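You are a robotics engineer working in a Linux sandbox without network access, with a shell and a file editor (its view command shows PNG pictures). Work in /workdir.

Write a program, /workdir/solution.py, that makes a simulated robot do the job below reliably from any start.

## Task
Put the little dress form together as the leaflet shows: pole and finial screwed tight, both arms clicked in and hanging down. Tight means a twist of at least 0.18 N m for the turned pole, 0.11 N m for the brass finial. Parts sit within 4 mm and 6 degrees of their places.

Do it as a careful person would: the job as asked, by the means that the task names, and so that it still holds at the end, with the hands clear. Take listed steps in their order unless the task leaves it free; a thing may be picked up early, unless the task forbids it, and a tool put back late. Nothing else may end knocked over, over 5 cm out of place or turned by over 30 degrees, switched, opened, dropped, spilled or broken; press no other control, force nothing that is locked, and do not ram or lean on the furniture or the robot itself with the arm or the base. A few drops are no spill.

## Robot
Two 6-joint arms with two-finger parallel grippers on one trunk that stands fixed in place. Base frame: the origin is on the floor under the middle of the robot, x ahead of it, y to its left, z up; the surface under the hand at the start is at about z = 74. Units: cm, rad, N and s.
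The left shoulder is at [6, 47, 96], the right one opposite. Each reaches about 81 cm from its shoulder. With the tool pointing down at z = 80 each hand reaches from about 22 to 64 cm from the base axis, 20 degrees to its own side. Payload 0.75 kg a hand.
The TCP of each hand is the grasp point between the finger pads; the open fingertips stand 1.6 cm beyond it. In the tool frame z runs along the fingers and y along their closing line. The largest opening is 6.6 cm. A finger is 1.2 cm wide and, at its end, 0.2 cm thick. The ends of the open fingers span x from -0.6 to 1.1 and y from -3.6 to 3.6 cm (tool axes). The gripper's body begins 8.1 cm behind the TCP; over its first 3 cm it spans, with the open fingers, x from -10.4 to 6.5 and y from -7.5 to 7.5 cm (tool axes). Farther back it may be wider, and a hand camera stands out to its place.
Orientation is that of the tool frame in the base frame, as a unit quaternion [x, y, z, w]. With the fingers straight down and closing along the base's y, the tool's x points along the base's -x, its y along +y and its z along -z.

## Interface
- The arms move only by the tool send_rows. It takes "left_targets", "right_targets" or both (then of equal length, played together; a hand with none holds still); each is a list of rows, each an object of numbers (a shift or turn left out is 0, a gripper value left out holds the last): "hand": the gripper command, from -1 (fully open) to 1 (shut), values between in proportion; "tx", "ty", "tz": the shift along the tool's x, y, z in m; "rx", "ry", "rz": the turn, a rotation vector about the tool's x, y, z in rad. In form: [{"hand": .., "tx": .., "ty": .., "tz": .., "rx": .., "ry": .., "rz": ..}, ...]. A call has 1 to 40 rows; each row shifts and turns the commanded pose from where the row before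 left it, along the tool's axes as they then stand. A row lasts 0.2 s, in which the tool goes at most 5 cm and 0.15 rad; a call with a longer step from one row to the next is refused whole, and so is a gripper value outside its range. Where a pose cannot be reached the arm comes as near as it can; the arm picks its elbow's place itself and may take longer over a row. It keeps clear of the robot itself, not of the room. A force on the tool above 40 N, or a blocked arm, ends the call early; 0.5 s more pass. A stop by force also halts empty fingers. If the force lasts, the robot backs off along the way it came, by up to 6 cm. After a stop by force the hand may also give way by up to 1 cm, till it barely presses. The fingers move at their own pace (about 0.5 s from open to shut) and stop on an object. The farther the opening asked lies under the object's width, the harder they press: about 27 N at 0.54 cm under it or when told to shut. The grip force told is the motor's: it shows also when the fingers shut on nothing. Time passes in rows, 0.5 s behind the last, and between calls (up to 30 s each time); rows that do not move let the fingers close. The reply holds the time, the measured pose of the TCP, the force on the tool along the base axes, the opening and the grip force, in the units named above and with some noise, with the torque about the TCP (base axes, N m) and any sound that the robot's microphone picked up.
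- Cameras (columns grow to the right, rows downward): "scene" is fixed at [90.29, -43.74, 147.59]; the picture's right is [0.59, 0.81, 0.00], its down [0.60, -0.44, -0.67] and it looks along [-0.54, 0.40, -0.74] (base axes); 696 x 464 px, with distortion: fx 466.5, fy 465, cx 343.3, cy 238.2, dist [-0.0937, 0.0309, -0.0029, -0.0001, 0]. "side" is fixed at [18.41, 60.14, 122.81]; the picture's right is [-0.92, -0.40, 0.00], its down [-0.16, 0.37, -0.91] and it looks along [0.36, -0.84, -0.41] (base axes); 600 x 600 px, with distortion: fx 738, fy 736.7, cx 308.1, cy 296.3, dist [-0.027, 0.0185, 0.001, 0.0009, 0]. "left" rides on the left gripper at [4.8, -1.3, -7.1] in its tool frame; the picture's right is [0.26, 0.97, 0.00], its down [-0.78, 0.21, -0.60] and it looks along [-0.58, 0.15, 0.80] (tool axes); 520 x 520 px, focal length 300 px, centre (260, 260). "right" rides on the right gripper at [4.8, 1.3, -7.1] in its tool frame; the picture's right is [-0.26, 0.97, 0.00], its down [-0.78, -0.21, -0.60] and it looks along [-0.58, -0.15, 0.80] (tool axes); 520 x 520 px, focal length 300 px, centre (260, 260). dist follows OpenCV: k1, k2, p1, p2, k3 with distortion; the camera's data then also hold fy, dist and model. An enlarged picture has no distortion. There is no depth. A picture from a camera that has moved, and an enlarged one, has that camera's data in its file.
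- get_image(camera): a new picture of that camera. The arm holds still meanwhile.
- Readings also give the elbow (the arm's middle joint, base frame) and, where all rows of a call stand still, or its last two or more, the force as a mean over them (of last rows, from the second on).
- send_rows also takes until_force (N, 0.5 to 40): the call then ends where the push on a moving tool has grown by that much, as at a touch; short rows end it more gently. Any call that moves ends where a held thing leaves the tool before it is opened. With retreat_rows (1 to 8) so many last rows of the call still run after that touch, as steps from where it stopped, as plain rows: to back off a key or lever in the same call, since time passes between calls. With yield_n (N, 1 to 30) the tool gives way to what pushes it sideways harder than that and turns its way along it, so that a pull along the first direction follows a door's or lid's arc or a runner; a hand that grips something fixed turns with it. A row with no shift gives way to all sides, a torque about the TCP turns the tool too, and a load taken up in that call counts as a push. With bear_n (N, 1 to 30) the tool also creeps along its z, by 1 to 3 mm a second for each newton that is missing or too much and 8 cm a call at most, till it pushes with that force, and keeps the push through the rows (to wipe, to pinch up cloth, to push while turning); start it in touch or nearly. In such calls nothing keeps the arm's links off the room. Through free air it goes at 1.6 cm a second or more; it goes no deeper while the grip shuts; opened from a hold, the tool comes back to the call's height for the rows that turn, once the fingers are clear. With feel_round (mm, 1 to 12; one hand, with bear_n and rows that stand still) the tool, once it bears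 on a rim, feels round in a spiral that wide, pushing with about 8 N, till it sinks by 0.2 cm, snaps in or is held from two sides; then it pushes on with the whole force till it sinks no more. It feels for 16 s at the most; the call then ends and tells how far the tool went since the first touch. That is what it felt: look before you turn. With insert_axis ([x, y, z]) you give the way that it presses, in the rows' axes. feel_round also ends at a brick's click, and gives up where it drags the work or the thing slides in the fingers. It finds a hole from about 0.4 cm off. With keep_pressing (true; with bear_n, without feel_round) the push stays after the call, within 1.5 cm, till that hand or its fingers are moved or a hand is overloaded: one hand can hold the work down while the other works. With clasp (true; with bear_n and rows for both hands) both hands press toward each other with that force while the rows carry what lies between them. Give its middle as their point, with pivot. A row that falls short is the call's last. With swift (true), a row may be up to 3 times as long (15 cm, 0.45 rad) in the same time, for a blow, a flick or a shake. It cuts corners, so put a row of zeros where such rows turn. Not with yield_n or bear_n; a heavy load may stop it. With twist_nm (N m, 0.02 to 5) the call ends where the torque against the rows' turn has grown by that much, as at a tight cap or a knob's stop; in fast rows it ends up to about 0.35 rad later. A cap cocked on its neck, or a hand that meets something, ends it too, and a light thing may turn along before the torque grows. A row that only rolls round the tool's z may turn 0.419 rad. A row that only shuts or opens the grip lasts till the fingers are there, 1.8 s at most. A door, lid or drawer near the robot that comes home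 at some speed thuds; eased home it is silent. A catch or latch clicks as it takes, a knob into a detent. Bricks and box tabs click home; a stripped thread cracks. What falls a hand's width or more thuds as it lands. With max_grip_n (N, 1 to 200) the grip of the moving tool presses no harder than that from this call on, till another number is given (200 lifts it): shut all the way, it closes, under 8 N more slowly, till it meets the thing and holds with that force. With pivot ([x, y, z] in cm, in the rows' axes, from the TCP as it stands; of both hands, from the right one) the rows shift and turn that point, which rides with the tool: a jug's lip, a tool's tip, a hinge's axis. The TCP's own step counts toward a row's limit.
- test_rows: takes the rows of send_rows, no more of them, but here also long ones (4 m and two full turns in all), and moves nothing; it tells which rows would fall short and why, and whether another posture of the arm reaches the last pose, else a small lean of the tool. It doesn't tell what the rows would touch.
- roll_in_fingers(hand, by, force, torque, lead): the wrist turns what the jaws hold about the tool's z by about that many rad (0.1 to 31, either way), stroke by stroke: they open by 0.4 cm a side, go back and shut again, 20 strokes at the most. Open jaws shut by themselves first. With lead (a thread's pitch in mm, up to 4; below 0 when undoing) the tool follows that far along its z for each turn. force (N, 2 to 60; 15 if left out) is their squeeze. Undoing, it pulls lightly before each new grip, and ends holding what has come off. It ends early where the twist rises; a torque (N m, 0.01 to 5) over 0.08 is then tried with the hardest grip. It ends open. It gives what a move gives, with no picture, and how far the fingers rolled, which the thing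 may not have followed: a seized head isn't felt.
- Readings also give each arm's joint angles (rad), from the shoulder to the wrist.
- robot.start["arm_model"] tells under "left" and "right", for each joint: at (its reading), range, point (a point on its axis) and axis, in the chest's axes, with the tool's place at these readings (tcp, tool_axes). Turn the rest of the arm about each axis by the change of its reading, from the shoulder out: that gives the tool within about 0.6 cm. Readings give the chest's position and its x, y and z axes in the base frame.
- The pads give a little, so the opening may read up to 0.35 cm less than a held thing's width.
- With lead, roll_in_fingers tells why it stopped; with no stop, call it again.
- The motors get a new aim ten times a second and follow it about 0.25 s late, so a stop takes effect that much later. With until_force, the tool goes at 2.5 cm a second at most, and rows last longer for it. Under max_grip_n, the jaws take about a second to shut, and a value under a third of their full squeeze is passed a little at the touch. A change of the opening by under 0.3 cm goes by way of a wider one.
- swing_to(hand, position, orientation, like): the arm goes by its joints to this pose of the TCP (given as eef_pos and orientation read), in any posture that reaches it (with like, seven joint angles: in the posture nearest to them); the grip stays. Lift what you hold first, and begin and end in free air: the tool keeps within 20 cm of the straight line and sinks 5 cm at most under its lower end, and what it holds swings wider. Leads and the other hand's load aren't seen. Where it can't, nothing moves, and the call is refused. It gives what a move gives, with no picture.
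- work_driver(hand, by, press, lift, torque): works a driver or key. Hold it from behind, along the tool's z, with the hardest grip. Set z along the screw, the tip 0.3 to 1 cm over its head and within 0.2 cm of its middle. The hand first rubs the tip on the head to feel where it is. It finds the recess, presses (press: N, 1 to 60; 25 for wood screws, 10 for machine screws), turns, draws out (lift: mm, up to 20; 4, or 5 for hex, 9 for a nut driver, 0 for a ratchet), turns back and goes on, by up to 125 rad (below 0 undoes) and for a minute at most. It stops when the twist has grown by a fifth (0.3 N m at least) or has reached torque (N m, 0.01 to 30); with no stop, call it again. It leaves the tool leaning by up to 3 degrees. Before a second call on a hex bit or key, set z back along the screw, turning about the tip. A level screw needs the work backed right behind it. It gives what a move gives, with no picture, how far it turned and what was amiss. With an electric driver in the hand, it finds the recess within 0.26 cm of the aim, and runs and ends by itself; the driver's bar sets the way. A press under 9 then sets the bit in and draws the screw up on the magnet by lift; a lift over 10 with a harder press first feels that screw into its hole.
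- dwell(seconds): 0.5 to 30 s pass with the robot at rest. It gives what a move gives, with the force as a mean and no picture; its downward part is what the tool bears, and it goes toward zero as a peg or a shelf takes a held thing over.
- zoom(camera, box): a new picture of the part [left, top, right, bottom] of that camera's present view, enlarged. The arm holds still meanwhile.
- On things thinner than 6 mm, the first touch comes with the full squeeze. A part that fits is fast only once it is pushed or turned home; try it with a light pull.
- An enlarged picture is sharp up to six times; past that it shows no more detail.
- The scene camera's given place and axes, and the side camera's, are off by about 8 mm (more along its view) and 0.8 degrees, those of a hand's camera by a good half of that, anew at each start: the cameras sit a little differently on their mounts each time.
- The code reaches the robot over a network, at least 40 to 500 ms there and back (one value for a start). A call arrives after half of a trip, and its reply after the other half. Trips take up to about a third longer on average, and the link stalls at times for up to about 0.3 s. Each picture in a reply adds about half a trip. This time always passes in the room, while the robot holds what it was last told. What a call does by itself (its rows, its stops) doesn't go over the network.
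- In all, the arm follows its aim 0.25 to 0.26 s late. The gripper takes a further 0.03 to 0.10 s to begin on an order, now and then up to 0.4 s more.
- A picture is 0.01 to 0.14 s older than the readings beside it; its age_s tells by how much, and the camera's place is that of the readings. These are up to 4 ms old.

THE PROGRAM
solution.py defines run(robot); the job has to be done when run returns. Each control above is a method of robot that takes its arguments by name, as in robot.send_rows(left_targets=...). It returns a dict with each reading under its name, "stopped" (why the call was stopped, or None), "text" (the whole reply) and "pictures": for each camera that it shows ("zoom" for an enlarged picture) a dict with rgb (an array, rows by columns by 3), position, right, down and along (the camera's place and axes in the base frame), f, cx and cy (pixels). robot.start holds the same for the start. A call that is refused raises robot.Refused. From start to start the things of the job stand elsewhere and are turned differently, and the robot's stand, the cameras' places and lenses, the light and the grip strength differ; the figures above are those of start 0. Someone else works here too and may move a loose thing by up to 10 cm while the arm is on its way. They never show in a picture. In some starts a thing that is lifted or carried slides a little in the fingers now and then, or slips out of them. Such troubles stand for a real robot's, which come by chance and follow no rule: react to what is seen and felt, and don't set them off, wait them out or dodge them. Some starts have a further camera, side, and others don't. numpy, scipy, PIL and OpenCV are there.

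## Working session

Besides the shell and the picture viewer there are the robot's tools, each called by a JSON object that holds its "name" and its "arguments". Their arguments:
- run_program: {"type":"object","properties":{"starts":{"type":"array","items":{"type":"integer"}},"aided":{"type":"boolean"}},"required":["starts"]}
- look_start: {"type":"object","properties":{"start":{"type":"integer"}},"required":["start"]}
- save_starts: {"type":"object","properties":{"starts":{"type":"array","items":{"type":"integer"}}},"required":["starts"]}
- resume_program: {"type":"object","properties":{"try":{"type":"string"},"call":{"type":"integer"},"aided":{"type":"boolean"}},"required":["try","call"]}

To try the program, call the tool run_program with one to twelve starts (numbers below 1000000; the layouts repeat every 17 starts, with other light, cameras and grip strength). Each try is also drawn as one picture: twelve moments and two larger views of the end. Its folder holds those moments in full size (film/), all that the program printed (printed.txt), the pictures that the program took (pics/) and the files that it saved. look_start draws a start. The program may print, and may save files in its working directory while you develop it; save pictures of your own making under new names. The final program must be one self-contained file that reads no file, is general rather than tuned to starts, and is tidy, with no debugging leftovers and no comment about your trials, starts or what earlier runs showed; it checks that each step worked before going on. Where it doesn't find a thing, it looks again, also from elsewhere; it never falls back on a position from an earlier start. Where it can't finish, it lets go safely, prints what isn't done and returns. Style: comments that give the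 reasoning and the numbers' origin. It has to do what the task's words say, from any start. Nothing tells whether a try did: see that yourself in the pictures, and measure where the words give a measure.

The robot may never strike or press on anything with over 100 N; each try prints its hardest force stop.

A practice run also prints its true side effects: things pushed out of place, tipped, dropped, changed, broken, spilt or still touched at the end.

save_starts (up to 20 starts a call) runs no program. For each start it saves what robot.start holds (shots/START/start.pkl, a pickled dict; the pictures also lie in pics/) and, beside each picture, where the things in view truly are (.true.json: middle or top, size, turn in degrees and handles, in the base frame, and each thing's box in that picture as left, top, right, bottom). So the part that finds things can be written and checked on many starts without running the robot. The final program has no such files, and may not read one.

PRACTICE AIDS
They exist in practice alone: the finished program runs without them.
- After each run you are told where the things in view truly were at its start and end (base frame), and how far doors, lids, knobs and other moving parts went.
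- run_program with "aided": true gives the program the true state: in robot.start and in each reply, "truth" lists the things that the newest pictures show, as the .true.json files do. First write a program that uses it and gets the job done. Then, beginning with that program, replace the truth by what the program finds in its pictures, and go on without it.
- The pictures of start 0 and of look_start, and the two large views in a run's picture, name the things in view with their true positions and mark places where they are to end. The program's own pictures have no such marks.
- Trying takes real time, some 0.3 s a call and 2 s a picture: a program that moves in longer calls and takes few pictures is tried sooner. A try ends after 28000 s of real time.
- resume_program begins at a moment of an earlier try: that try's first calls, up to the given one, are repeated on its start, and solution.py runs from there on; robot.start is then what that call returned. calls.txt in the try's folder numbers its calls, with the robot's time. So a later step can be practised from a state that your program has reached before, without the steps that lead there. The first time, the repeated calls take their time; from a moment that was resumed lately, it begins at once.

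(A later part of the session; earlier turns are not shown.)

View /tmp/s.png

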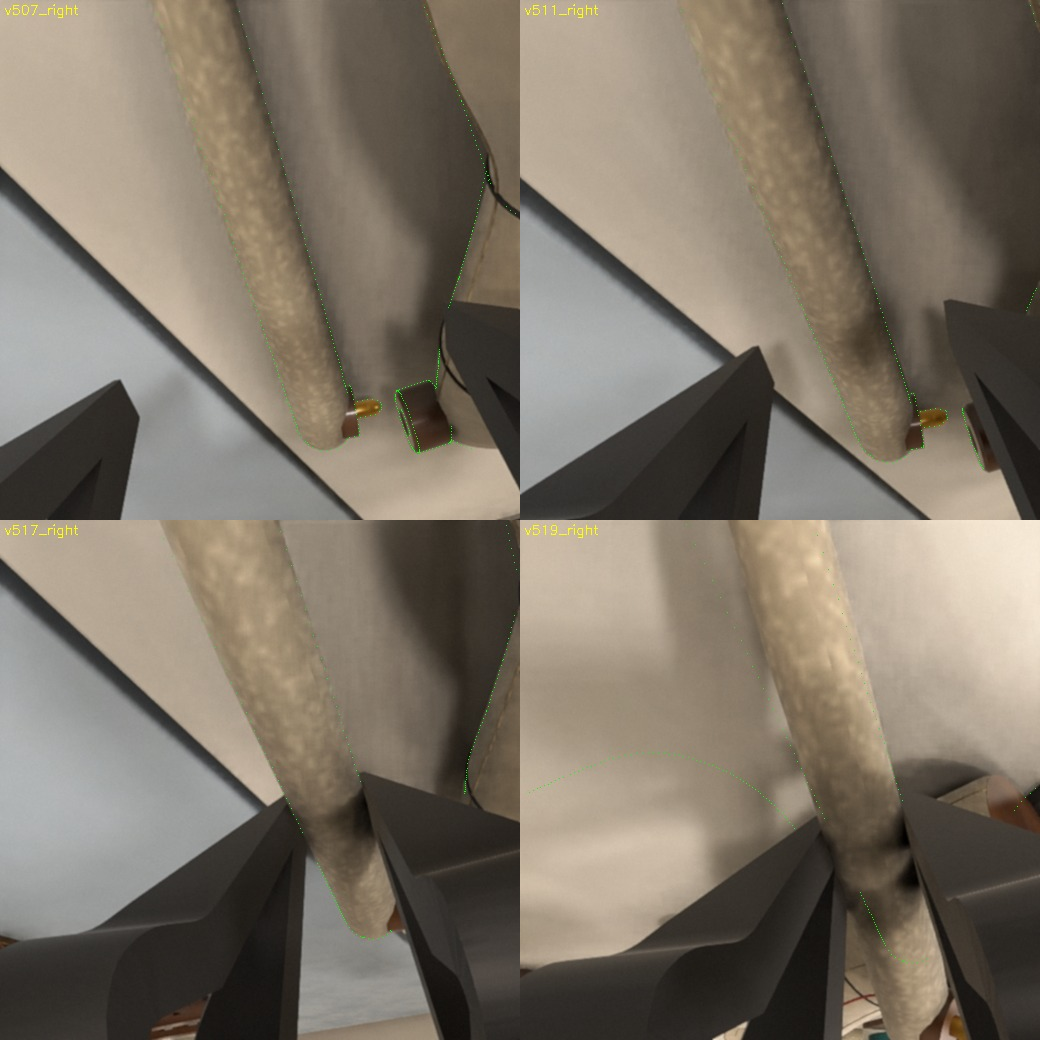

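```bash
cd /workdir && ls && wc -l src/* dev/*.py && ls runs | tail -20
```

```text
__pycache__
dev
pics
runs
shots
solution.py
src
start0
    10 src/00_head.py
   133 src/10_geometry.py
   148 src/20_solids.py
    36 src/25_shapes.py
   198 src/30_picture.py
   100 src/35_search.py
   118 src/40_belief.py
   287 src/50_hand.py
   328 src/60_room.py
   237 src/70_sight.py
   268 src/80_skills.py
   100 src/82_survey.py
   204 src/84_carrying.py
   124 src/85_fitting.py
    91 src/87_screwing.py
   119 src/89_hanging.py
   129 src/95_job.py
    54 dev/ba.py
    56 dev/ba2.py
    18 dev/base0.py
     9 dev/build.py
    19 dev/e1.py
    18 dev/e2.py
    39 dev/e3.py
    28 dev/e4.py
    40 dev/e5.py
    26 dev/e6.py
    18 dev/e7.py
     8 dev/ed.py
    20 dev/h2.py
   144 dev/harness.py
    57 dev/kin.py
    13 dev/lib.py
   100 dev/mock.py
    25 dev/off.py
     7 dev/pics.py
    68 dev/rig.py
     8 dev/shapes0.py
    11 dev/sheet.py
    22 dev/t_arm.py
    29 dev/t_ba.py
    15 dev/t_cal.py
    38 dev/t_col.py
    35 dev/t_ekf.py
    34 dev/t_err.py
     8 dev/t_fk.py
    35 dev/t_fric.py
    17 dev/t_grip.py
    15 dev/t_prof.py
    18 dev/t_roll.py
    22 dev/t_search.py
    33 dev/t_survey.py
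    22 dev/t_torso.py
   134 dev/vis0.py
  3893 total
032_start5
033_start11
034_start11
035_start0
035_start13
035_start14
035_start16
035_start2
035_start3
035_start4
035_start5
035_start6
035_start7
035_start8
035_start9
036_start34
036_start36
036_start38
036_start39
036_start43
```

```bash
cd /workdir && cat src/00_head.py src/50_hand.py
```

```text
"""Put the little dress form together, in the leaflet's order."""
import heapq
import itertools
import re
from collections import namedtuple

import cv2
import numpy as np
from scipy.spatial import ConvexHull
from scipy.spatial.transform import Rotation
# ---------------------------------------------------------------------------------------------
# One arm with its gripper: readings, rows, and moves that make up for the joints' friction
# ---------------------------------------------------------------------------------------------
OPEN = 6.6
TIP = 1.6  # the fingertips stand this far beyond the TCP


class Trouble(Exception):
    """A step did not work out as planned."""


class Link:
    """The robot's controls. Notes what the microphone picks up, and makes a refusal a Trouble."""

    def __init__(self, robot):
        self.robot, self.start, self.sounds = robot, robot.start, []

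    def __getattr__(self, control):
        def call(**arguments):
            try:
                reply = getattr(self.robot, control)(**arguments)
            except self.robot.Refused as refusal:
                raise Trouble(f"{control} was refused: {refusal}")
            self.sounds += re.findall("snap|click|pop|crack", str(reply.get("heard")))
            return reply
        return call


def finger(side):
    """A finger at no opening. Rows: z, half width, and the inner and outer face's y."""
    sections = [(TIP, 0.65, 0, 0.2), (-1, 1.5, 0.15, 1.25), (-4.5, 2.7, 0.45, 2.4), (-6, 3.3, 0.55, 2.7),
                (-8.7, 2.4, 0.65, 2.7)]
    return Block([(x, side * y, z) for z, half, *faces in sections for x in (-half, half) for y in faces])


FINGERS = {side: finger(side) for side in (1, -1)}
# The jaws' rail, the motor housing, the camera, and the bracket on the side opposite the camera.
PALM = [box((-3.4, 3.4), (-7.5, 7.5), (-12, -8.1)), box((-3.2, 3.2), (-3.2, 3.2), (-23, -12)),
        box((3, 6.9), (-3.2, 3.2), (-11.5, -7.1)), box((-12, -3), (-2.7, 2.7), (-16.5, -10.5))]


def roomy(q):
    """How far the arm is from meeting itself: the wrist its own column or upper arm, and the
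    bracket on the gripper the forearm."""
    tool, elbow, wrist, _ = chain(np.zeros(3), q)
    forearm = np.einsum("...i,...ij->...j", unit(elbow - wrist), tool[..., :3, :3])
    corners = np.array([[-12, y, HAND - 16.5] for y in (-2.7, 0, 2.7)])
    along = np.maximum(forearm @ corners.T, 0)
    bracket = np.sqrt((corners ** 2).sum(1) - along ** 2).min(-1) - 2.5
    column = np.maximum(np.linalg.norm(wrist[..., :2], axis=-1) - 12, wrist[..., 2] - 20)
    return np.minimum(bracket, np.minimum(column, np.linalg.norm(wrist, axis=-1) - 16))


def strain(q):
    """The shoulder's torque (N m) with the iron foot in the hand: weights times their levers."""
    tool, elbow, wrist, _ = chain(np.zeros(3), q)
    return sum(weight * np.linalg.norm(point[..., :2], axis=-1) / 100
               for weight, point in ((8.1, elbow), (7.7, wrist), (10.5, tool[..., :3, 3])))


class Camera(Body):
    def __init__(self, belief, parent, local, sd, name, robot):
        super().__init__(belief, parent, local, sd)
        self.name, self.lens = name, View(robot.start["pictures"][name])

    def preview(self, pose=None):
        """A view that serves to tell where things would show."""
        self.lens.pose = self.pose if pose is None else pose
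        return self.lens


class Hand:
    """Friction leaves each joint free play: it stands still while its command is within BAND
    (measured by reversing each joint) and trails by half of that while it moves. So commands lead
    by that half. A steady sag does not matter: `command` is reckoned anew from each joint that moved."""
    BAND = np.array([9, 17, 13, 3, 4, 8]) * 1e-3
    STIFFNESS = np.array([43, 265, 227, 78, 37, 10.4]) * 100  # N cm per rad, from force against lag
    GRAIN = 6e-4  # a change of a joint below this is not worth asking for
    REVERSAL = np.array([1.2, 2, 2, 4, 3, 4]) * 1e-3  # and below this not worth crossing the band for
    STRAIGHT = 0.22  # a wrist bent by less is too near its singular posture

    def __init__(self, robot, belief, side):
        self.robot, self.side, self.shoulder = robot, side, SHOULDER[side]
        self.linkage = Linkage(belief, side)
        self.read(robot.start)
        self.command, self.way = self.joints, np.zeros(6)
        self.shut, self.held, self.way_out, self.taken_from = False, None, None, None
        self.strength = 11.8  # N m; the shoulder stalls at about 12.5, though it holds and lowers more
        self.mount = inverse(self.read_pose) @ camera_pose(robot.start["pictures"][side])
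        self.camera = Camera(belief, self.linkage, self.mount, [0.35] * 3 + [0.007] * 3, side, robot)

    @property
    def joints(self):
        return self.linkage.joints

    @property
    def pose(self):
        return self.linkage.pose

    def read(self, reply):
        name = self.side + "_"
        self.gap, self.grip_force = reply[name + "finger_gap"], reply[name + "grasp_force"]
        self.force, self.moment = np.array(reply[name + "wrist_force"]), np.array(reply[name + "moment"])
        self.read_pose = frame(reply[name + "eef_pos"], Rotation.from_quat(reply[name + "orientation"]).as_matrix())
        self.locate(self.read_pose, np.delete(reply[name + "joint angles"], 2) * MIRROR[self.side], 7e-4)

    def locate(self, pose, q, q_sd):
        """Joint angles from the tool's pose, which is read more finely than they are."""
        sd = np.repeat([0.015, 7e-4], 3)
        J = jacobian(self.shoulder, q) / sd[:, None]
        error = twist_between(chain(self.shoulder, q)[0], pose) / sd
        self.linkage.moved_to(q + np.linalg.solve(J.T @ J + np.eye(6) / q_sd ** 2, J.T @ error))

    def solids(self, pose=None, gap=None):
        """The gripper as (pose, solids) pairs."""
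        pose, gap = self.pose if pose is None else pose, self.gap if gap is None else gap
        return [(pose, PALM)] + [(pose @ frame((0, side * gap / 2, 0)), [f]) for side, f in FINGERS.items()]

    def postures(self, pose, spare=0.06):
        """Joint readings that bring the tool to pose, clear of the limits, the nearest first."""
        fit = [q for q in self.linkage.postures(pose)
               if (q > JOINT_LOW + spare).all() and (q < JOINT_HIGH - spare).all()
               and q[2] > 0.3 + 2 * spare and abs(q[4]) > self.STRAIGHT / 2 + 2 * spare and roomy(q) > 15 * spare]
        return sorted(fit, key=lambda q: np.abs(q - self.joints).sum())

    def posture(self, pose, near=None, spare=0.01):
        """The posture for a pose that lies on the same branch as the present one."""
        near = self.joints if near is None else near
        for q in self.postures(pose, spare):
            if np.abs(q - near).max() < 1.2:
                return q
        raise Trouble(f"the {self.side} arm does not reach there")

    def rows(self, commands, gap=None):
        poses = chain(self.shoulder, np.array([self.command, *commands]))[0]
        rows = []
        for before, after in zip(poses, poses[1:]):
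            step = inverse(before) @ after
            rows.append(dict(zip(("tx", "ty", "tz", "rx", "ry", "rz"),
                                 map(float, np.r_[step[:3, 3] / 100, turn_of(step[:3, :3])]))))
        if gap is not None:
            rows[0]["hand"], self.shut = 1 - 2 * gap / OPEN, False
        return rows

    def send(self, rows, **options):
        for first in range(0, len(rows), 40):
            reply = self.robot.send_rows(**{self.side + "_targets": rows[first:first + 40]}, **options)
            self.read(reply)
            if reply["stopped"]:
                break
        return reply

    def follow(self, path, rest=2, gap=None):
        """Run through the postures of path, a row each, then put the commands back into the
        middle of the bands so that the joints stop creeping. Returns what is left to go."""
        start = q = self.joints
        commands, way = [], np.zeros(6)
        for goal in path:
            moving = np.abs(goal - q) > self.GRAIN
            way = np.where(moving, np.sign(goal - q), way)
            q = np.where(moving, goal, q)
            if not commands:
                commands.append(start + way * self.BAND / 2)
            commands.append(q + way * self.BAND / 2)
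        reply = self.send(self.rows(commands + commands[-1:] * rest + [q], gap))
        left = q - self.joints
        stuck = np.abs(self.joints - start) < self.GRAIN
        self.command, self.way = np.where(stuck, q, self.joints), np.zeros(6)
        if reply["stopped"]:
            self.command = self.joints
            raise Trouble(f"the {self.side} arm was stopped: {reply['stopped']}")
        return left

    def travel(self, waypoints, speed=3.5, gap=None):
        """Go through postures on straight lines of the joints, easing off at each corner."""
        path, q = [], self.joints
        for goal in waypoints:
            if q[4] * goal[4] < 0:
                # Rows cannot tell the robot which way to pass a straight wrist; a swing can.
                edge = np.sign(q[4]) * self.STRAIGHT
                before, after = (q + (goal - q) * np.clip((q[4] - e) / (q[4] - goal[4]), 0, 1) for e in (edge, -edge))
                self.follow(path + self.eased(q, before, speed), 1, gap)
                self.swing(after)
                path, q = [], self.joints
            path += self.eased(q, goal, speed)
            q = goal
        self.follow(path, 3, gap)

    def eased(self, q, goal, speed):
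        """Rows may be 5 cm and 0.15 rad long; the eased line is pi/2 faster in its middle."""
        poses = chain(self.shoulder, np.linspace(q, goal, 30))[0]
        length = max(np.linalg.norm(np.diff(poses[:, :3, 3], axis=0), axis=1).max() * 29 / speed,
                     np.linalg.norm(np.diff(poses[:, :3, :3], axis=0), axis=(1, 2)).max() * 29 / 0.18,
                     np.abs(goal - q).max() / 0.16)
        count = int(length * np.pi / 2) + 1
        return [q + (goal - q) * (1 - np.cos(np.pi * i / count)) / 2 for i in range(1, count + 1)]

    def swing(self, q):
        pose = chain(self.shoulder, q)[0]
        self.read(self.robot.swing_to(hand=self.side, position=pose[:3, 3].tolist(),
                                      orientation=Rotation.from_matrix(pose[:3, :3]).as_quat().tolist(),
                                      like=np.insert(q * MIRROR[self.side], 2, 0).tolist()))
        self.command, self.way = self.joints, np.zeros(6)

    def line(self, goal, pace):
        """Postures along the straight line of the tool to goal, pace cm apart."""
        start, path = self.pose, [self.joints]
        twist = twist_between(start, goal)
        count = int(max(np.linalg.norm(twist[:3]) / pace, np.linalg.norm(twist[3:]) / 0.08)) + 1
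        for i in range(1, count + 1):
            path.append(self.posture(nudged(start, twist * i / count), path[-1]))
        return path[1:]

    def glide(self, goal, pace=1.0):
        self.follow(self.line(goal, pace))
        return twist_between(self.pose, goal)

    def settle(self, goal, within=0.07, tries=4, lever=0.0):
        """Bring the tool to goal in free air, judged at `lever` cm beyond the TCP. The robot's
        aims scatter by about 0.5 mm, so this is partly a matter of trying again."""
        point = np.array([0, 0, lever])
        for attempt in range(tries + 1):
            off = max(np.linalg.norm(carry(goal, point) - carry(self.pose, point)),
                      5 * np.linalg.norm(twist_between(self.pose, goal)[3:]))
            if off < within or attempt == tries:
                return off
            self.glide(goal)

    def feed(self, goal, axis=None, gain=0.5):
        """One row to goal, and the joints stay at the edges of their bands: the steadiest way to
        make a short move. Only a share of the last error is made up, since about half of it is
        scatter; none along `axis`, where it may come from a touch. Returns what is left to go."""
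        expected = self.command - self.way * self.BAND / 2
        error = self.joints - expected
        if axis is not None:
            J = jacobian(self.shoulder, self.joints)
            error -= np.linalg.solve(J, np.r_[axis, 0, 0, 0]) * (axis @ J[:3] @ error)
        error *= np.where(self.way == 0, np.sign(gain), gain)
        step = self.posture(goal) - expected - error
        way = np.where(np.abs(step) > self.REVERSAL, np.sign(step), self.way)
        moves = step * way > 0
        self.command = self.command + moves * error
        command = self.command + moves * step + (way - self.way) * self.BAND / 2
        if self.send(self.rows([command]) + [{}])["stopped"]:
            self.command, self.way = self.joints, np.zeros(6)
            raise Trouble(f"the {self.side} arm met something hard")
        self.command, self.way = command, way
        return twist_between(self.pose, goal)[:3]

    def push(self, goal, force, step=0.3, gain=0.0):
        """Go on to goal in steps; True if the push grows by `force` first. While all joints keep
        going one way their friction is steady, and the force reads to about 1 N."""
        axis = unit(goal[:3, 3] - self.pose[:3, 3])
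        ahead = (goal[:3, 3] - self.linkage.tool(self.command - self.way * self.BAND / 2)[:3, 3]) @ axis
        left, free = (goal[:3, 3] - self.pose[:3, 3]) @ axis, self.force @ axis
        while left > step / 2:
            ahead -= step
            lag = self.feed(shifted(goal, -axis * ahead), axis, gain) @ axis
            before, left = left, ahead + lag
            if free - self.force @ axis > force or lag > 1 + force / 5:
                return True
            if before - left > step / 2:
                free = (free + self.force @ axis) / 2
        return False

    def roll(self, angle, **options):
        """Turn the last joint alone; rows that do only that may be 0.419 rad long."""
        count = int(abs(angle) / 0.41) + 1
        stopped = self.send([{"rz": float(angle / count)}] * count, **options)["stopped"]
        self.command = self.command + [0, 0, 0, 0, 0, angle]
        if stopped:
            self.command, self.way = self.joints, np.zeros(6)
        return stopped

    def lean(self, force, point):
        """The change of the command that makes the arm press with this force at the point."""
        return jacobian(self.shoulder, self.joints, point)[:3].T @ force / self.STIFFNESS

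    def relax(self):
        """Stop pushing."""
        q = self.joints
        self.send(self.rows([q]))
        self.command, self.way = q, np.zeros(6)

    def grip(self, gap, force=200):
        self.shut = gap == 0
        self.send([{"hand": float(1 - 2 * min(gap, OPEN) / OPEN)}], max_grip_n=force)
```

```bash
cd /workdir && cat src/60_room.py
```

```text
# ---------------------------------------------------------------------------------------------
# The room: parts, what the arms have to keep clear of, and ways through it
# ---------------------------------------------------------------------------------------------
def skin_points(solids, gap=0.7):
    """Points all over the solids, about gap apart."""
    points = []
    for solid in solids:
        rows = np.arange(len(solid.z))
        for k in np.interp(np.linspace(0, solid.run[-1], int(solid.run[-1] / gap) + 2), solid.run, rows):
            count = max(1, int(2 * np.pi * np.interp(k, rows, solid.radius[:, 0]) / gap + 0.99))
            ring = solid.surface(np.full(count, k), np.arange(count) * 2 * np.pi / count)[0]
            points.append(carry(solid.pose, ring))
    return np.concatenate(points)


def hull_of(points):
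    """A coarse convex solid round the points: their extremes in 26 directions."""
    directions = np.array([d for d in itertools.product((-1, 0, 1), repeat=3) if any(d)])
    return Block(points[np.unique((points @ directions.T).argmax(0))])


def to_segments(points, a, b):
    """Distances (n, k) of k points from n segments."""
    along = b - a
    t = np.clip(((points - a[:, None]) * along[:, None]).sum(2) / (along * along).sum(1)[:, None], 0, 1)
    return np.linalg.norm(points - a[:, None] - t[..., None] * along[:, None], axis=2)


class Part(Body):
    def __init__(self, belief, name, solids, heavy=False):
        super().__init__(belief, None, np.eye(4), np.zeros(6))
        self.name, self.solids, self.heavy, self.known, self.lost = name, solids, heavy, False, False
        self.points = skin_points(solids)
        self.hull = hull_of(self.points)
        self.middle = (self.points.min(0) + self.points.max(0)) / 2
        self.size = np.linalg.norm(self.points - self.middle, axis=1).max()
        self.girth = np.median(np.ptp(self.points, axis=0)) / 2

    @property
    def centre(self):
        return carry(self.pose, self.middle)

    @property
    def corners(self):
        return carry(self.pose, self.hull.corners)

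    @property
    def stuffed(self):
        return self.solids[0].colour == "linen"

    def rests(self):
        """The poses in which the part is laid out, about the table's origin, without their twins."""
        if self.solids is ARM:
            # It lies with its peg level; the thick end lifts its axis by 0.022.
            rest = frame(UP * 0.99, about(1, np.pi / 2 - 0.022) @ about(2, np.pi / 2))
            rest = shifted(rest, -carry(rest @ ARM[0].pose, ARM[0].middle) * [1, 1, 0])
            return [frame(R=about(2, yaw)) @ rest for yaw in np.arange(45) * 8 * DEG]
        return [frame(R=about(2, yaw)) for yaw in np.arange(9 if self.stuffed else 1) * 20 * DEG]

    def falls(self):
        """The same for a part that has fallen: a flat one upside down, a long one on its side,
        with its top sunk by the angle at which two of its rims touch the table."""
        sunk = {"turned pole": 4, "brass finial": -10, "linen torso": 3}.get(self.name, 90)
        fall = frame(R=about(1, (90 + sunk) * DEG) @ about(2, np.pi / 2))
        body = self.solids[0]
        fall = shifted(fall, -np.r_[carry(fall, body.middle)[:2], carry(fall, self.points)[:, 2].min()])
        return [frame(R=about(2, yaw)) @ fall for yaw in np.arange(1 if sunk == 90 else 45) * 8 * DEG]

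    @property
    def wrong_way_up(self):
        return self.pose[2, 0] > np.sin(15 * DEG) if self.solids is ARM else self.pose[2, 2] < -0.7

    def lose(self):
        self.put(None, self.pose, np.zeros(6))
        self.known, self.lost = False, True

    def spun(self, pose, angle):
        """The pose after a turn about the part's length."""
        return pose @ self.solids[0].pose @ frame(R=about(2, angle)) @ inverse(self.solids[0].pose)

    def twins(self, pose):
        """A stuffed part looks much the same after half a turn about its length."""
        return [pose, self.spun(pose, np.pi)] if self.stuffed else [pose]

    def loosen_spin(self, sd):
        twist = twist_between(self.local, self.spun(self.local, 0.01)) * 100 * sd * self.stuffed
        self.belief.covariance[np.ix_(self.slot, self.slot)] += np.outer(twist, twist)

    def tipped(self, tools, ends):
        """Whether these tool poses tip a heavy part so far that it would swivel in the fingers."""
        up = ends[0, 2, :3]
        limit = max(12 * DEG, angle_between(up, ends[1, 2, :3]) + 12 * DEG)
        return self.heavy and (tools[:, 2, :3] @ up).min() < np.cos(limit)

    def unsettle(self):
        """Allow for all the ways in which it can have moved: between the pads, on the table, or
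        within the play of the stud that it sits on, and with all that is under it."""
        if isinstance(self.parent, Linkage):
            self.belief.loosen(self.slot, [0.7, 0.03, 0.7, 0.01, 0.2, 0.02])
        elif self.parent is None:
            self.belief.loosen(self.slot, [0.4, 0.4, 0, 0, 0, 0.08])
        else:
            self.belief.loosen(self.slot, [0.03, 0.03, 0.1, 0.1 if self.solids is ARM else 0.008, 0.008, 0.06])
            self.parent.unsettle()
        if self.solids is not ARM or not isinstance(self.parent, Part):
            self.loosen_spin(0.25)

    @property
    def root(self):
        return self.parent.root if isinstance(self.parent, Part) else self

    def rides_on(self, other):
        node = self
        while isinstance(node, Body) and node is not other:
            node = node.parent
        return node is other


class Room:
    """Knows where things are, and plans the arms' ways between them."""
    LINK = 3.8  # radius of the arms' links
    CELL = 0.5  # of the table's map

    def __init__(self, hands, parts):
        self.hands, self.parts = hands, parts
        self.cells = grid(*BENCH, self.CELL)
        self.bare, self.clutter = np.zeros(len(self.cells), bool), np.zeros((0, 3))
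        self.reaches = np.array([[52.0, 0]])  # (x, y) as far out as the table is known to be open

    @property
    def floor(self):
        """Travel stays above the cotton reels, and above the torso's height while that is not found."""
        return TABLE_Z + (3 if all(p.known for p in self.parts if p.solids is TORSO) else 22)

    def leaflet_x(self, y):
        """The leaflet stands behind all parts, askew by a few degrees at the most."""
        return (self.reaches[:, 0] - 0.15 * np.abs(np.asarray(y)[..., None] - self.reaches[:, 1])).max(-1)

    def as_image(self, cells):
        return cells.reshape(-1, int(np.ptp(BENCH[:, 1]) / self.CELL)).astype(np.uint8)

    def pixels(self, points):
        return (points[..., 1::-1] - BENCH[0, ::-1]) / self.CELL

    def covered(self, parts, margin=0.0):
        """The table's map, marked where these parts stand."""
        image = self.as_image(np.zeros(len(self.cells)))
        for part in parts:
            cv2.fillConvexPoly(image, cv2.convexHull(np.rint(self.pixels(part.corners)).astype(np.int32)), 1)
        return cv2.distanceTransform(1 - image, cv2.DIST_L2, 5) * self.CELL <= margin

    def map_table(self, searches):
        """Find the bare table, what stands on it besides the parts, and the leaflet's foot line."""
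        shown, plain = np.zeros((2, len(self.cells)))
        for search in searches:
            search.refresh()
            seen = search.view.shows(self.cells, search.robot_screens() + self.part_screens([]))
            shown += seen
            plain += seen & pick(search.plain, search.view.project(self.cells))
        # Tall things hide what lies behind them, so a third of the views is enough.
        under_parts = self.covered(self.parts, 1.6)
        bare = cv2.morphologyEx(self.as_image(plain > shown / 3) | under_parts, cv2.MORPH_OPEN, np.ones((5, 5)))
        bare = cv2.morphologyEx(bare, cv2.MORPH_CLOSE, np.ones((3, 3)))
        islands = cv2.connectedComponents(bare, connectivity=4)[1]
        self.bare = np.isin(islands, islands[under_parts & (bare > 0)])
        outline = cv2.fillConvexPoly(0 * bare, cv2.convexHull(cv2.findNonZero(self.bare.astype(np.uint8))), 1)
        things = (cv2.erode(outline, np.ones((7, 7))) > 0) & ~self.bare & (self.as_image(shown > 0) > 0)
        things[1::2] = things[:, 1::2] = False
        # Bobbins and reels are all taken to be as high as the reels, 4.4 cm.
        self.clutter = np.vstack([self.cells[things.ravel()] + UP * z for z in (1.5, 4.4)])
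        centres = np.array([p.centre for p in self.parts])
        column, row = np.rint(self.pixels(centres)).astype(int).T
        beyond = np.pad(self.bare[row.max():, column.min():column.max()], ((0, 1), (0, 0)))
        foot_line = centres[:, 0].max() + np.median(beyond.argmin(0)) * self.CELL
        self.reaches = np.array([(max(p.corners[:, 0].max() + 1, foot_line), p.centre[1]) for p in self.parts])

    def space(self, points, but):
        """How far points over the table are from its rim and from all that stands on it."""
        free = self.bare & ~self.covered([p for p in self.parts if p.known and p not in but])
        distance = cv2.distanceTransform(np.pad(free, 1).astype(np.uint8), cv2.DIST_L2, 5) * self.CELL
        return pick(distance, self.pixels(points) + 1)

    def other(self, hand):
        return next(h for h in self.hands if h is not hand)

    def part_screens(self, but):
        return [(p.pose, p.solids) for p in self.parts if p.known and p not in but]

    def screens(self, camera, but=()):
        """All that can hide something from the camera, as (pose, solids) pairs."""
        screens = self.part_screens(but)
        for hand in self.hands:
            if hand in but:
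                continue
            palm, *fingers = hand.solids()
            screens += fingers
            if hand.camera is not camera:
                _, elbow, wrist, _ = chain(hand.shoulder, hand.joints + hand.linkage.errors[:6])
                screens += [palm] + [(frame(a, turn_between(UP, unit(b - a))), [LINK_BLOCK])
                                     for a, b in ((wrist, elbow), (elbow, hand.shoulder))]
        return screens

    def furniture(self, points, floor):
        """Distance from the table, the robot's own plate and the leaflet, which leans back."""
        x, y, z = np.moveaxis(points, -1, 0)
        plate = np.maximum(x - 19, z - 83.5)
        leaflet = np.maximum(0.9 * (self.leaflet_x(y) + 0.45 * (z - TABLE_Z) - x), z - TABLE_Z - 27)
        return np.minimum(z - floor, np.minimum(plate, leaflet))

    def obstacles(self, hand, but):
        """Points with radii: the parts, the clutter and the other arm."""
        points = [self.clutter] + [carry(p.pose, p.points) for p in self.parts
                                   if p.known and p not in but and not p.rides_on(hand.linkage)]
        radii = [np.zeros(sum(map(len, points)))]
        other = self.other(hand)
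        if other not in but:
            _, elbow, wrist, _ = chain(other.shoulder, other.joints + other.linkage.errors[:6])
            links = np.vstack([np.linspace(other.shoulder, elbow, 12), np.linspace(elbow, wrist, 12)])
            shell = np.vstack([carry(pose, s.shell) for pose, solids in other.solids() for s in solids])
            points += [links, shell]
            radii += [np.full(len(links), self.LINK + 1), np.full(len(shell), 0.5)]
        return np.vstack(points), np.concatenate(radii)

    def clearance(self, hand, postures, gap=None, load=None, but=(), floor=TABLE_Z, enough=5.0):
        """For each posture, how far the arm stays from all else, up to `enough`. `load` is a
        list of (part, its pose in the tool); what the hand holds now, if left out."""
        postures = np.atleast_2d(postures)
        tools = hand.linkage.tool(postures)
        _, elbows, wrists, _ = chain(hand.shoulder, postures + hand.linkage.errors[:6])
        if load is None:
            load = [(p, inverse(hand.pose) @ p.pose) for p in self.parts if p.rides_on(hand.linkage)]
        pieces = [(pose, s) for pose, solids in hand.solids(np.eye(4), gap) for s in solids]
        pieces += [(pose, part.hull) for part, pose in load]
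        corners = np.vstack([carry(pose, s.corners) for pose, s in pieces])
        corners = np.einsum("nij,kj->nki", tools[:, :3, :3], corners) + tools[:, None, :3, 3]
        links = np.linspace(elbows, wrists, 4).swapaxes(0, 1)
        clear = np.minimum(self.furniture(corners, floor).min(1), self.furniture(links, floor).min(1) - self.LINK)
        clear = np.minimum(clear, enough)
        points, radii = self.obstacles(hand, [*but, *(part for part, _ in load)])
        if len(points):
            clear = np.minimum(clear, (to_segments(points, elbows, wrists) - radii).min(1) - self.LINK)
            local = np.einsum("nki,nij->nkj", points - tools[:, None, :3, 3], tools[:, :3, :3])
            for pose, solid in pieces:
                box_of = carry(pose, solid.corners)
                pad = enough + radii[:, None]
                i, k = np.nonzero(((local > box_of.min(0) - pad) & (local < box_of.max(0) + pad)).all(2))
                np.minimum.at(clear, i, solid.distance(carry(inverse(pose), local[i, k])) - radii[k])
        return clear

    def raised(self, hand, q, height):
        """A posture with the tool higher up, drawn in and tipped outward as far as that takes."""
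        pose = hand.linkage.tool(q)
        outward = level(heading(pose[:3, 3] - hand.shoulder))
        for inward, tip in [(0, 0), (0.3, 0.015), (0.6, 0.03), (0.9, 0.045)]:
            twist = height * np.r_[UP - inward * outward, tip * np.cross(outward, UP)]
            for higher in hand.postures(nudged(pose, twist)):
                if np.abs(higher - q).max() < 0.6 + 0.04 * height:
                    return higher
        return None

    def plan(self, hand, goal, gap=None, margin=2.5):
        """Waypoints to goal. Near either end the way may be as tight as that end is."""
        start, floor = hand.joints, self.floor
        gap = max(hand.gap, gap or 0)
        ends = hand.linkage.tool(np.array([start, goal]))
        at_ends = self.clearance(hand, [start, goal], gap, floor=floor)

        def free(a, b):
            line = np.linspace(a, b, int(np.abs((b - a) * [60, 60, 45, 20, 20, 12]).sum() / 2.5) + 2)
            tools = hand.linkage.tool(line)
            away = (np.linalg.norm(tools[:, None, :3, 3] - ends[:, :3, 3], axis=2)
                    + 3 * np.linalg.norm(tools[:, None, :3, :3] - ends[:, :3, :3], axis=(2, 3)))
            needed = np.minimum(margin, (at_ends - 0.3 + 0.15 * away).min(1))
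            if a[4] * b[4] < 0:  # the swing through the straight wrist wants more room
                needed[np.abs(line[:, 4]) < hand.STRAIGHT] *= 2
            if roomy(line[1:]).min() < min(roomy(start), 0):
                return False
            if hand.held is not None:
                stalls = hand.held.solids is FOOT and b[1] < a[1] - 0.01 and strain(line).max() > hand.strength + 0.3
                if stalls or hand.held.tipped(tools, ends):
                    return False
            return all((self.clearance(hand, line[i::4], gap, floor=floor, enough=needed.max()) >= needed[i::4]).all()
                       for i in range(min(4, len(line))))

        def free_back(a, b):
            return free(b, a)

        if free(start, goal):
            return [goal]
        outs, ins = [start], [goal]
        for height in (4, 9, 15, 22, 30):
            for ladder, joins in ((outs, free), (ins, free_back)):
                higher = self.raised(hand, ladder[0], height)
                if higher is not None and joins(ladder[-1], higher):
                    ladder.append(higher)
                    for i, j in itertools.product(range(len(outs)), range(len(ins))):
                        if (outs[i] is higher or ins[j] is higher) and free(outs[i], ins[j]):
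                            return self.shortened(outs[:i + 1] + ins[j::-1], free)
        # Two trees of random postures grow toward each other.
        random, trees = np.random.default_rng(0), [[outs[:i + 1] for i in range(len(outs))],
                                                   [ins[:i + 1] for i in range(len(ins))]]
        for attempt in range(150):
            q = np.clip((start + goal) / 2 + [0, -0.4, 0, 0, 0, 0] + random.normal(size=6) * 0.45,
                        JOINT_LOW + [0.1, 0.1, 0.5, 0.1, 0.1, 0.1], JOINT_HIGH - 0.1)
            q[4] = np.copysign(max(abs(q[4]), hand.STRAIGHT), q[4])
            joined = []
            for tree, joins in zip(trees, (free, free_back)):
                branch = min(tree, key=lambda b: np.abs(b[-1] - q).sum())
                if joins(branch[-1], q):
                    tree.append(branch + [q])
                    joined.append(branch)
            if len(joined) == 2:
                return self.shortened(joined[0] + [q] + joined[1][::-1], free)
        raise Trouble(f"no free way for the {hand.side} arm")

    @staticmethod
    def shortened(way, free):
        short = [way[0]]
        for i in range(1, len(way) - 1):
            if not free(short[-1], way[i + 1]):
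                short.append(way[i])
        return short[1:] + way[-1:]

    def go(self, hand, goal, gap=None):
        hand.travel(self.plan(hand, goal, gap), 3.5 if hand.held is None else 2.5, gap)


LINK_BLOCK = box((-3, 3), (-3, 3), (-3, FOREARM + 3))
```

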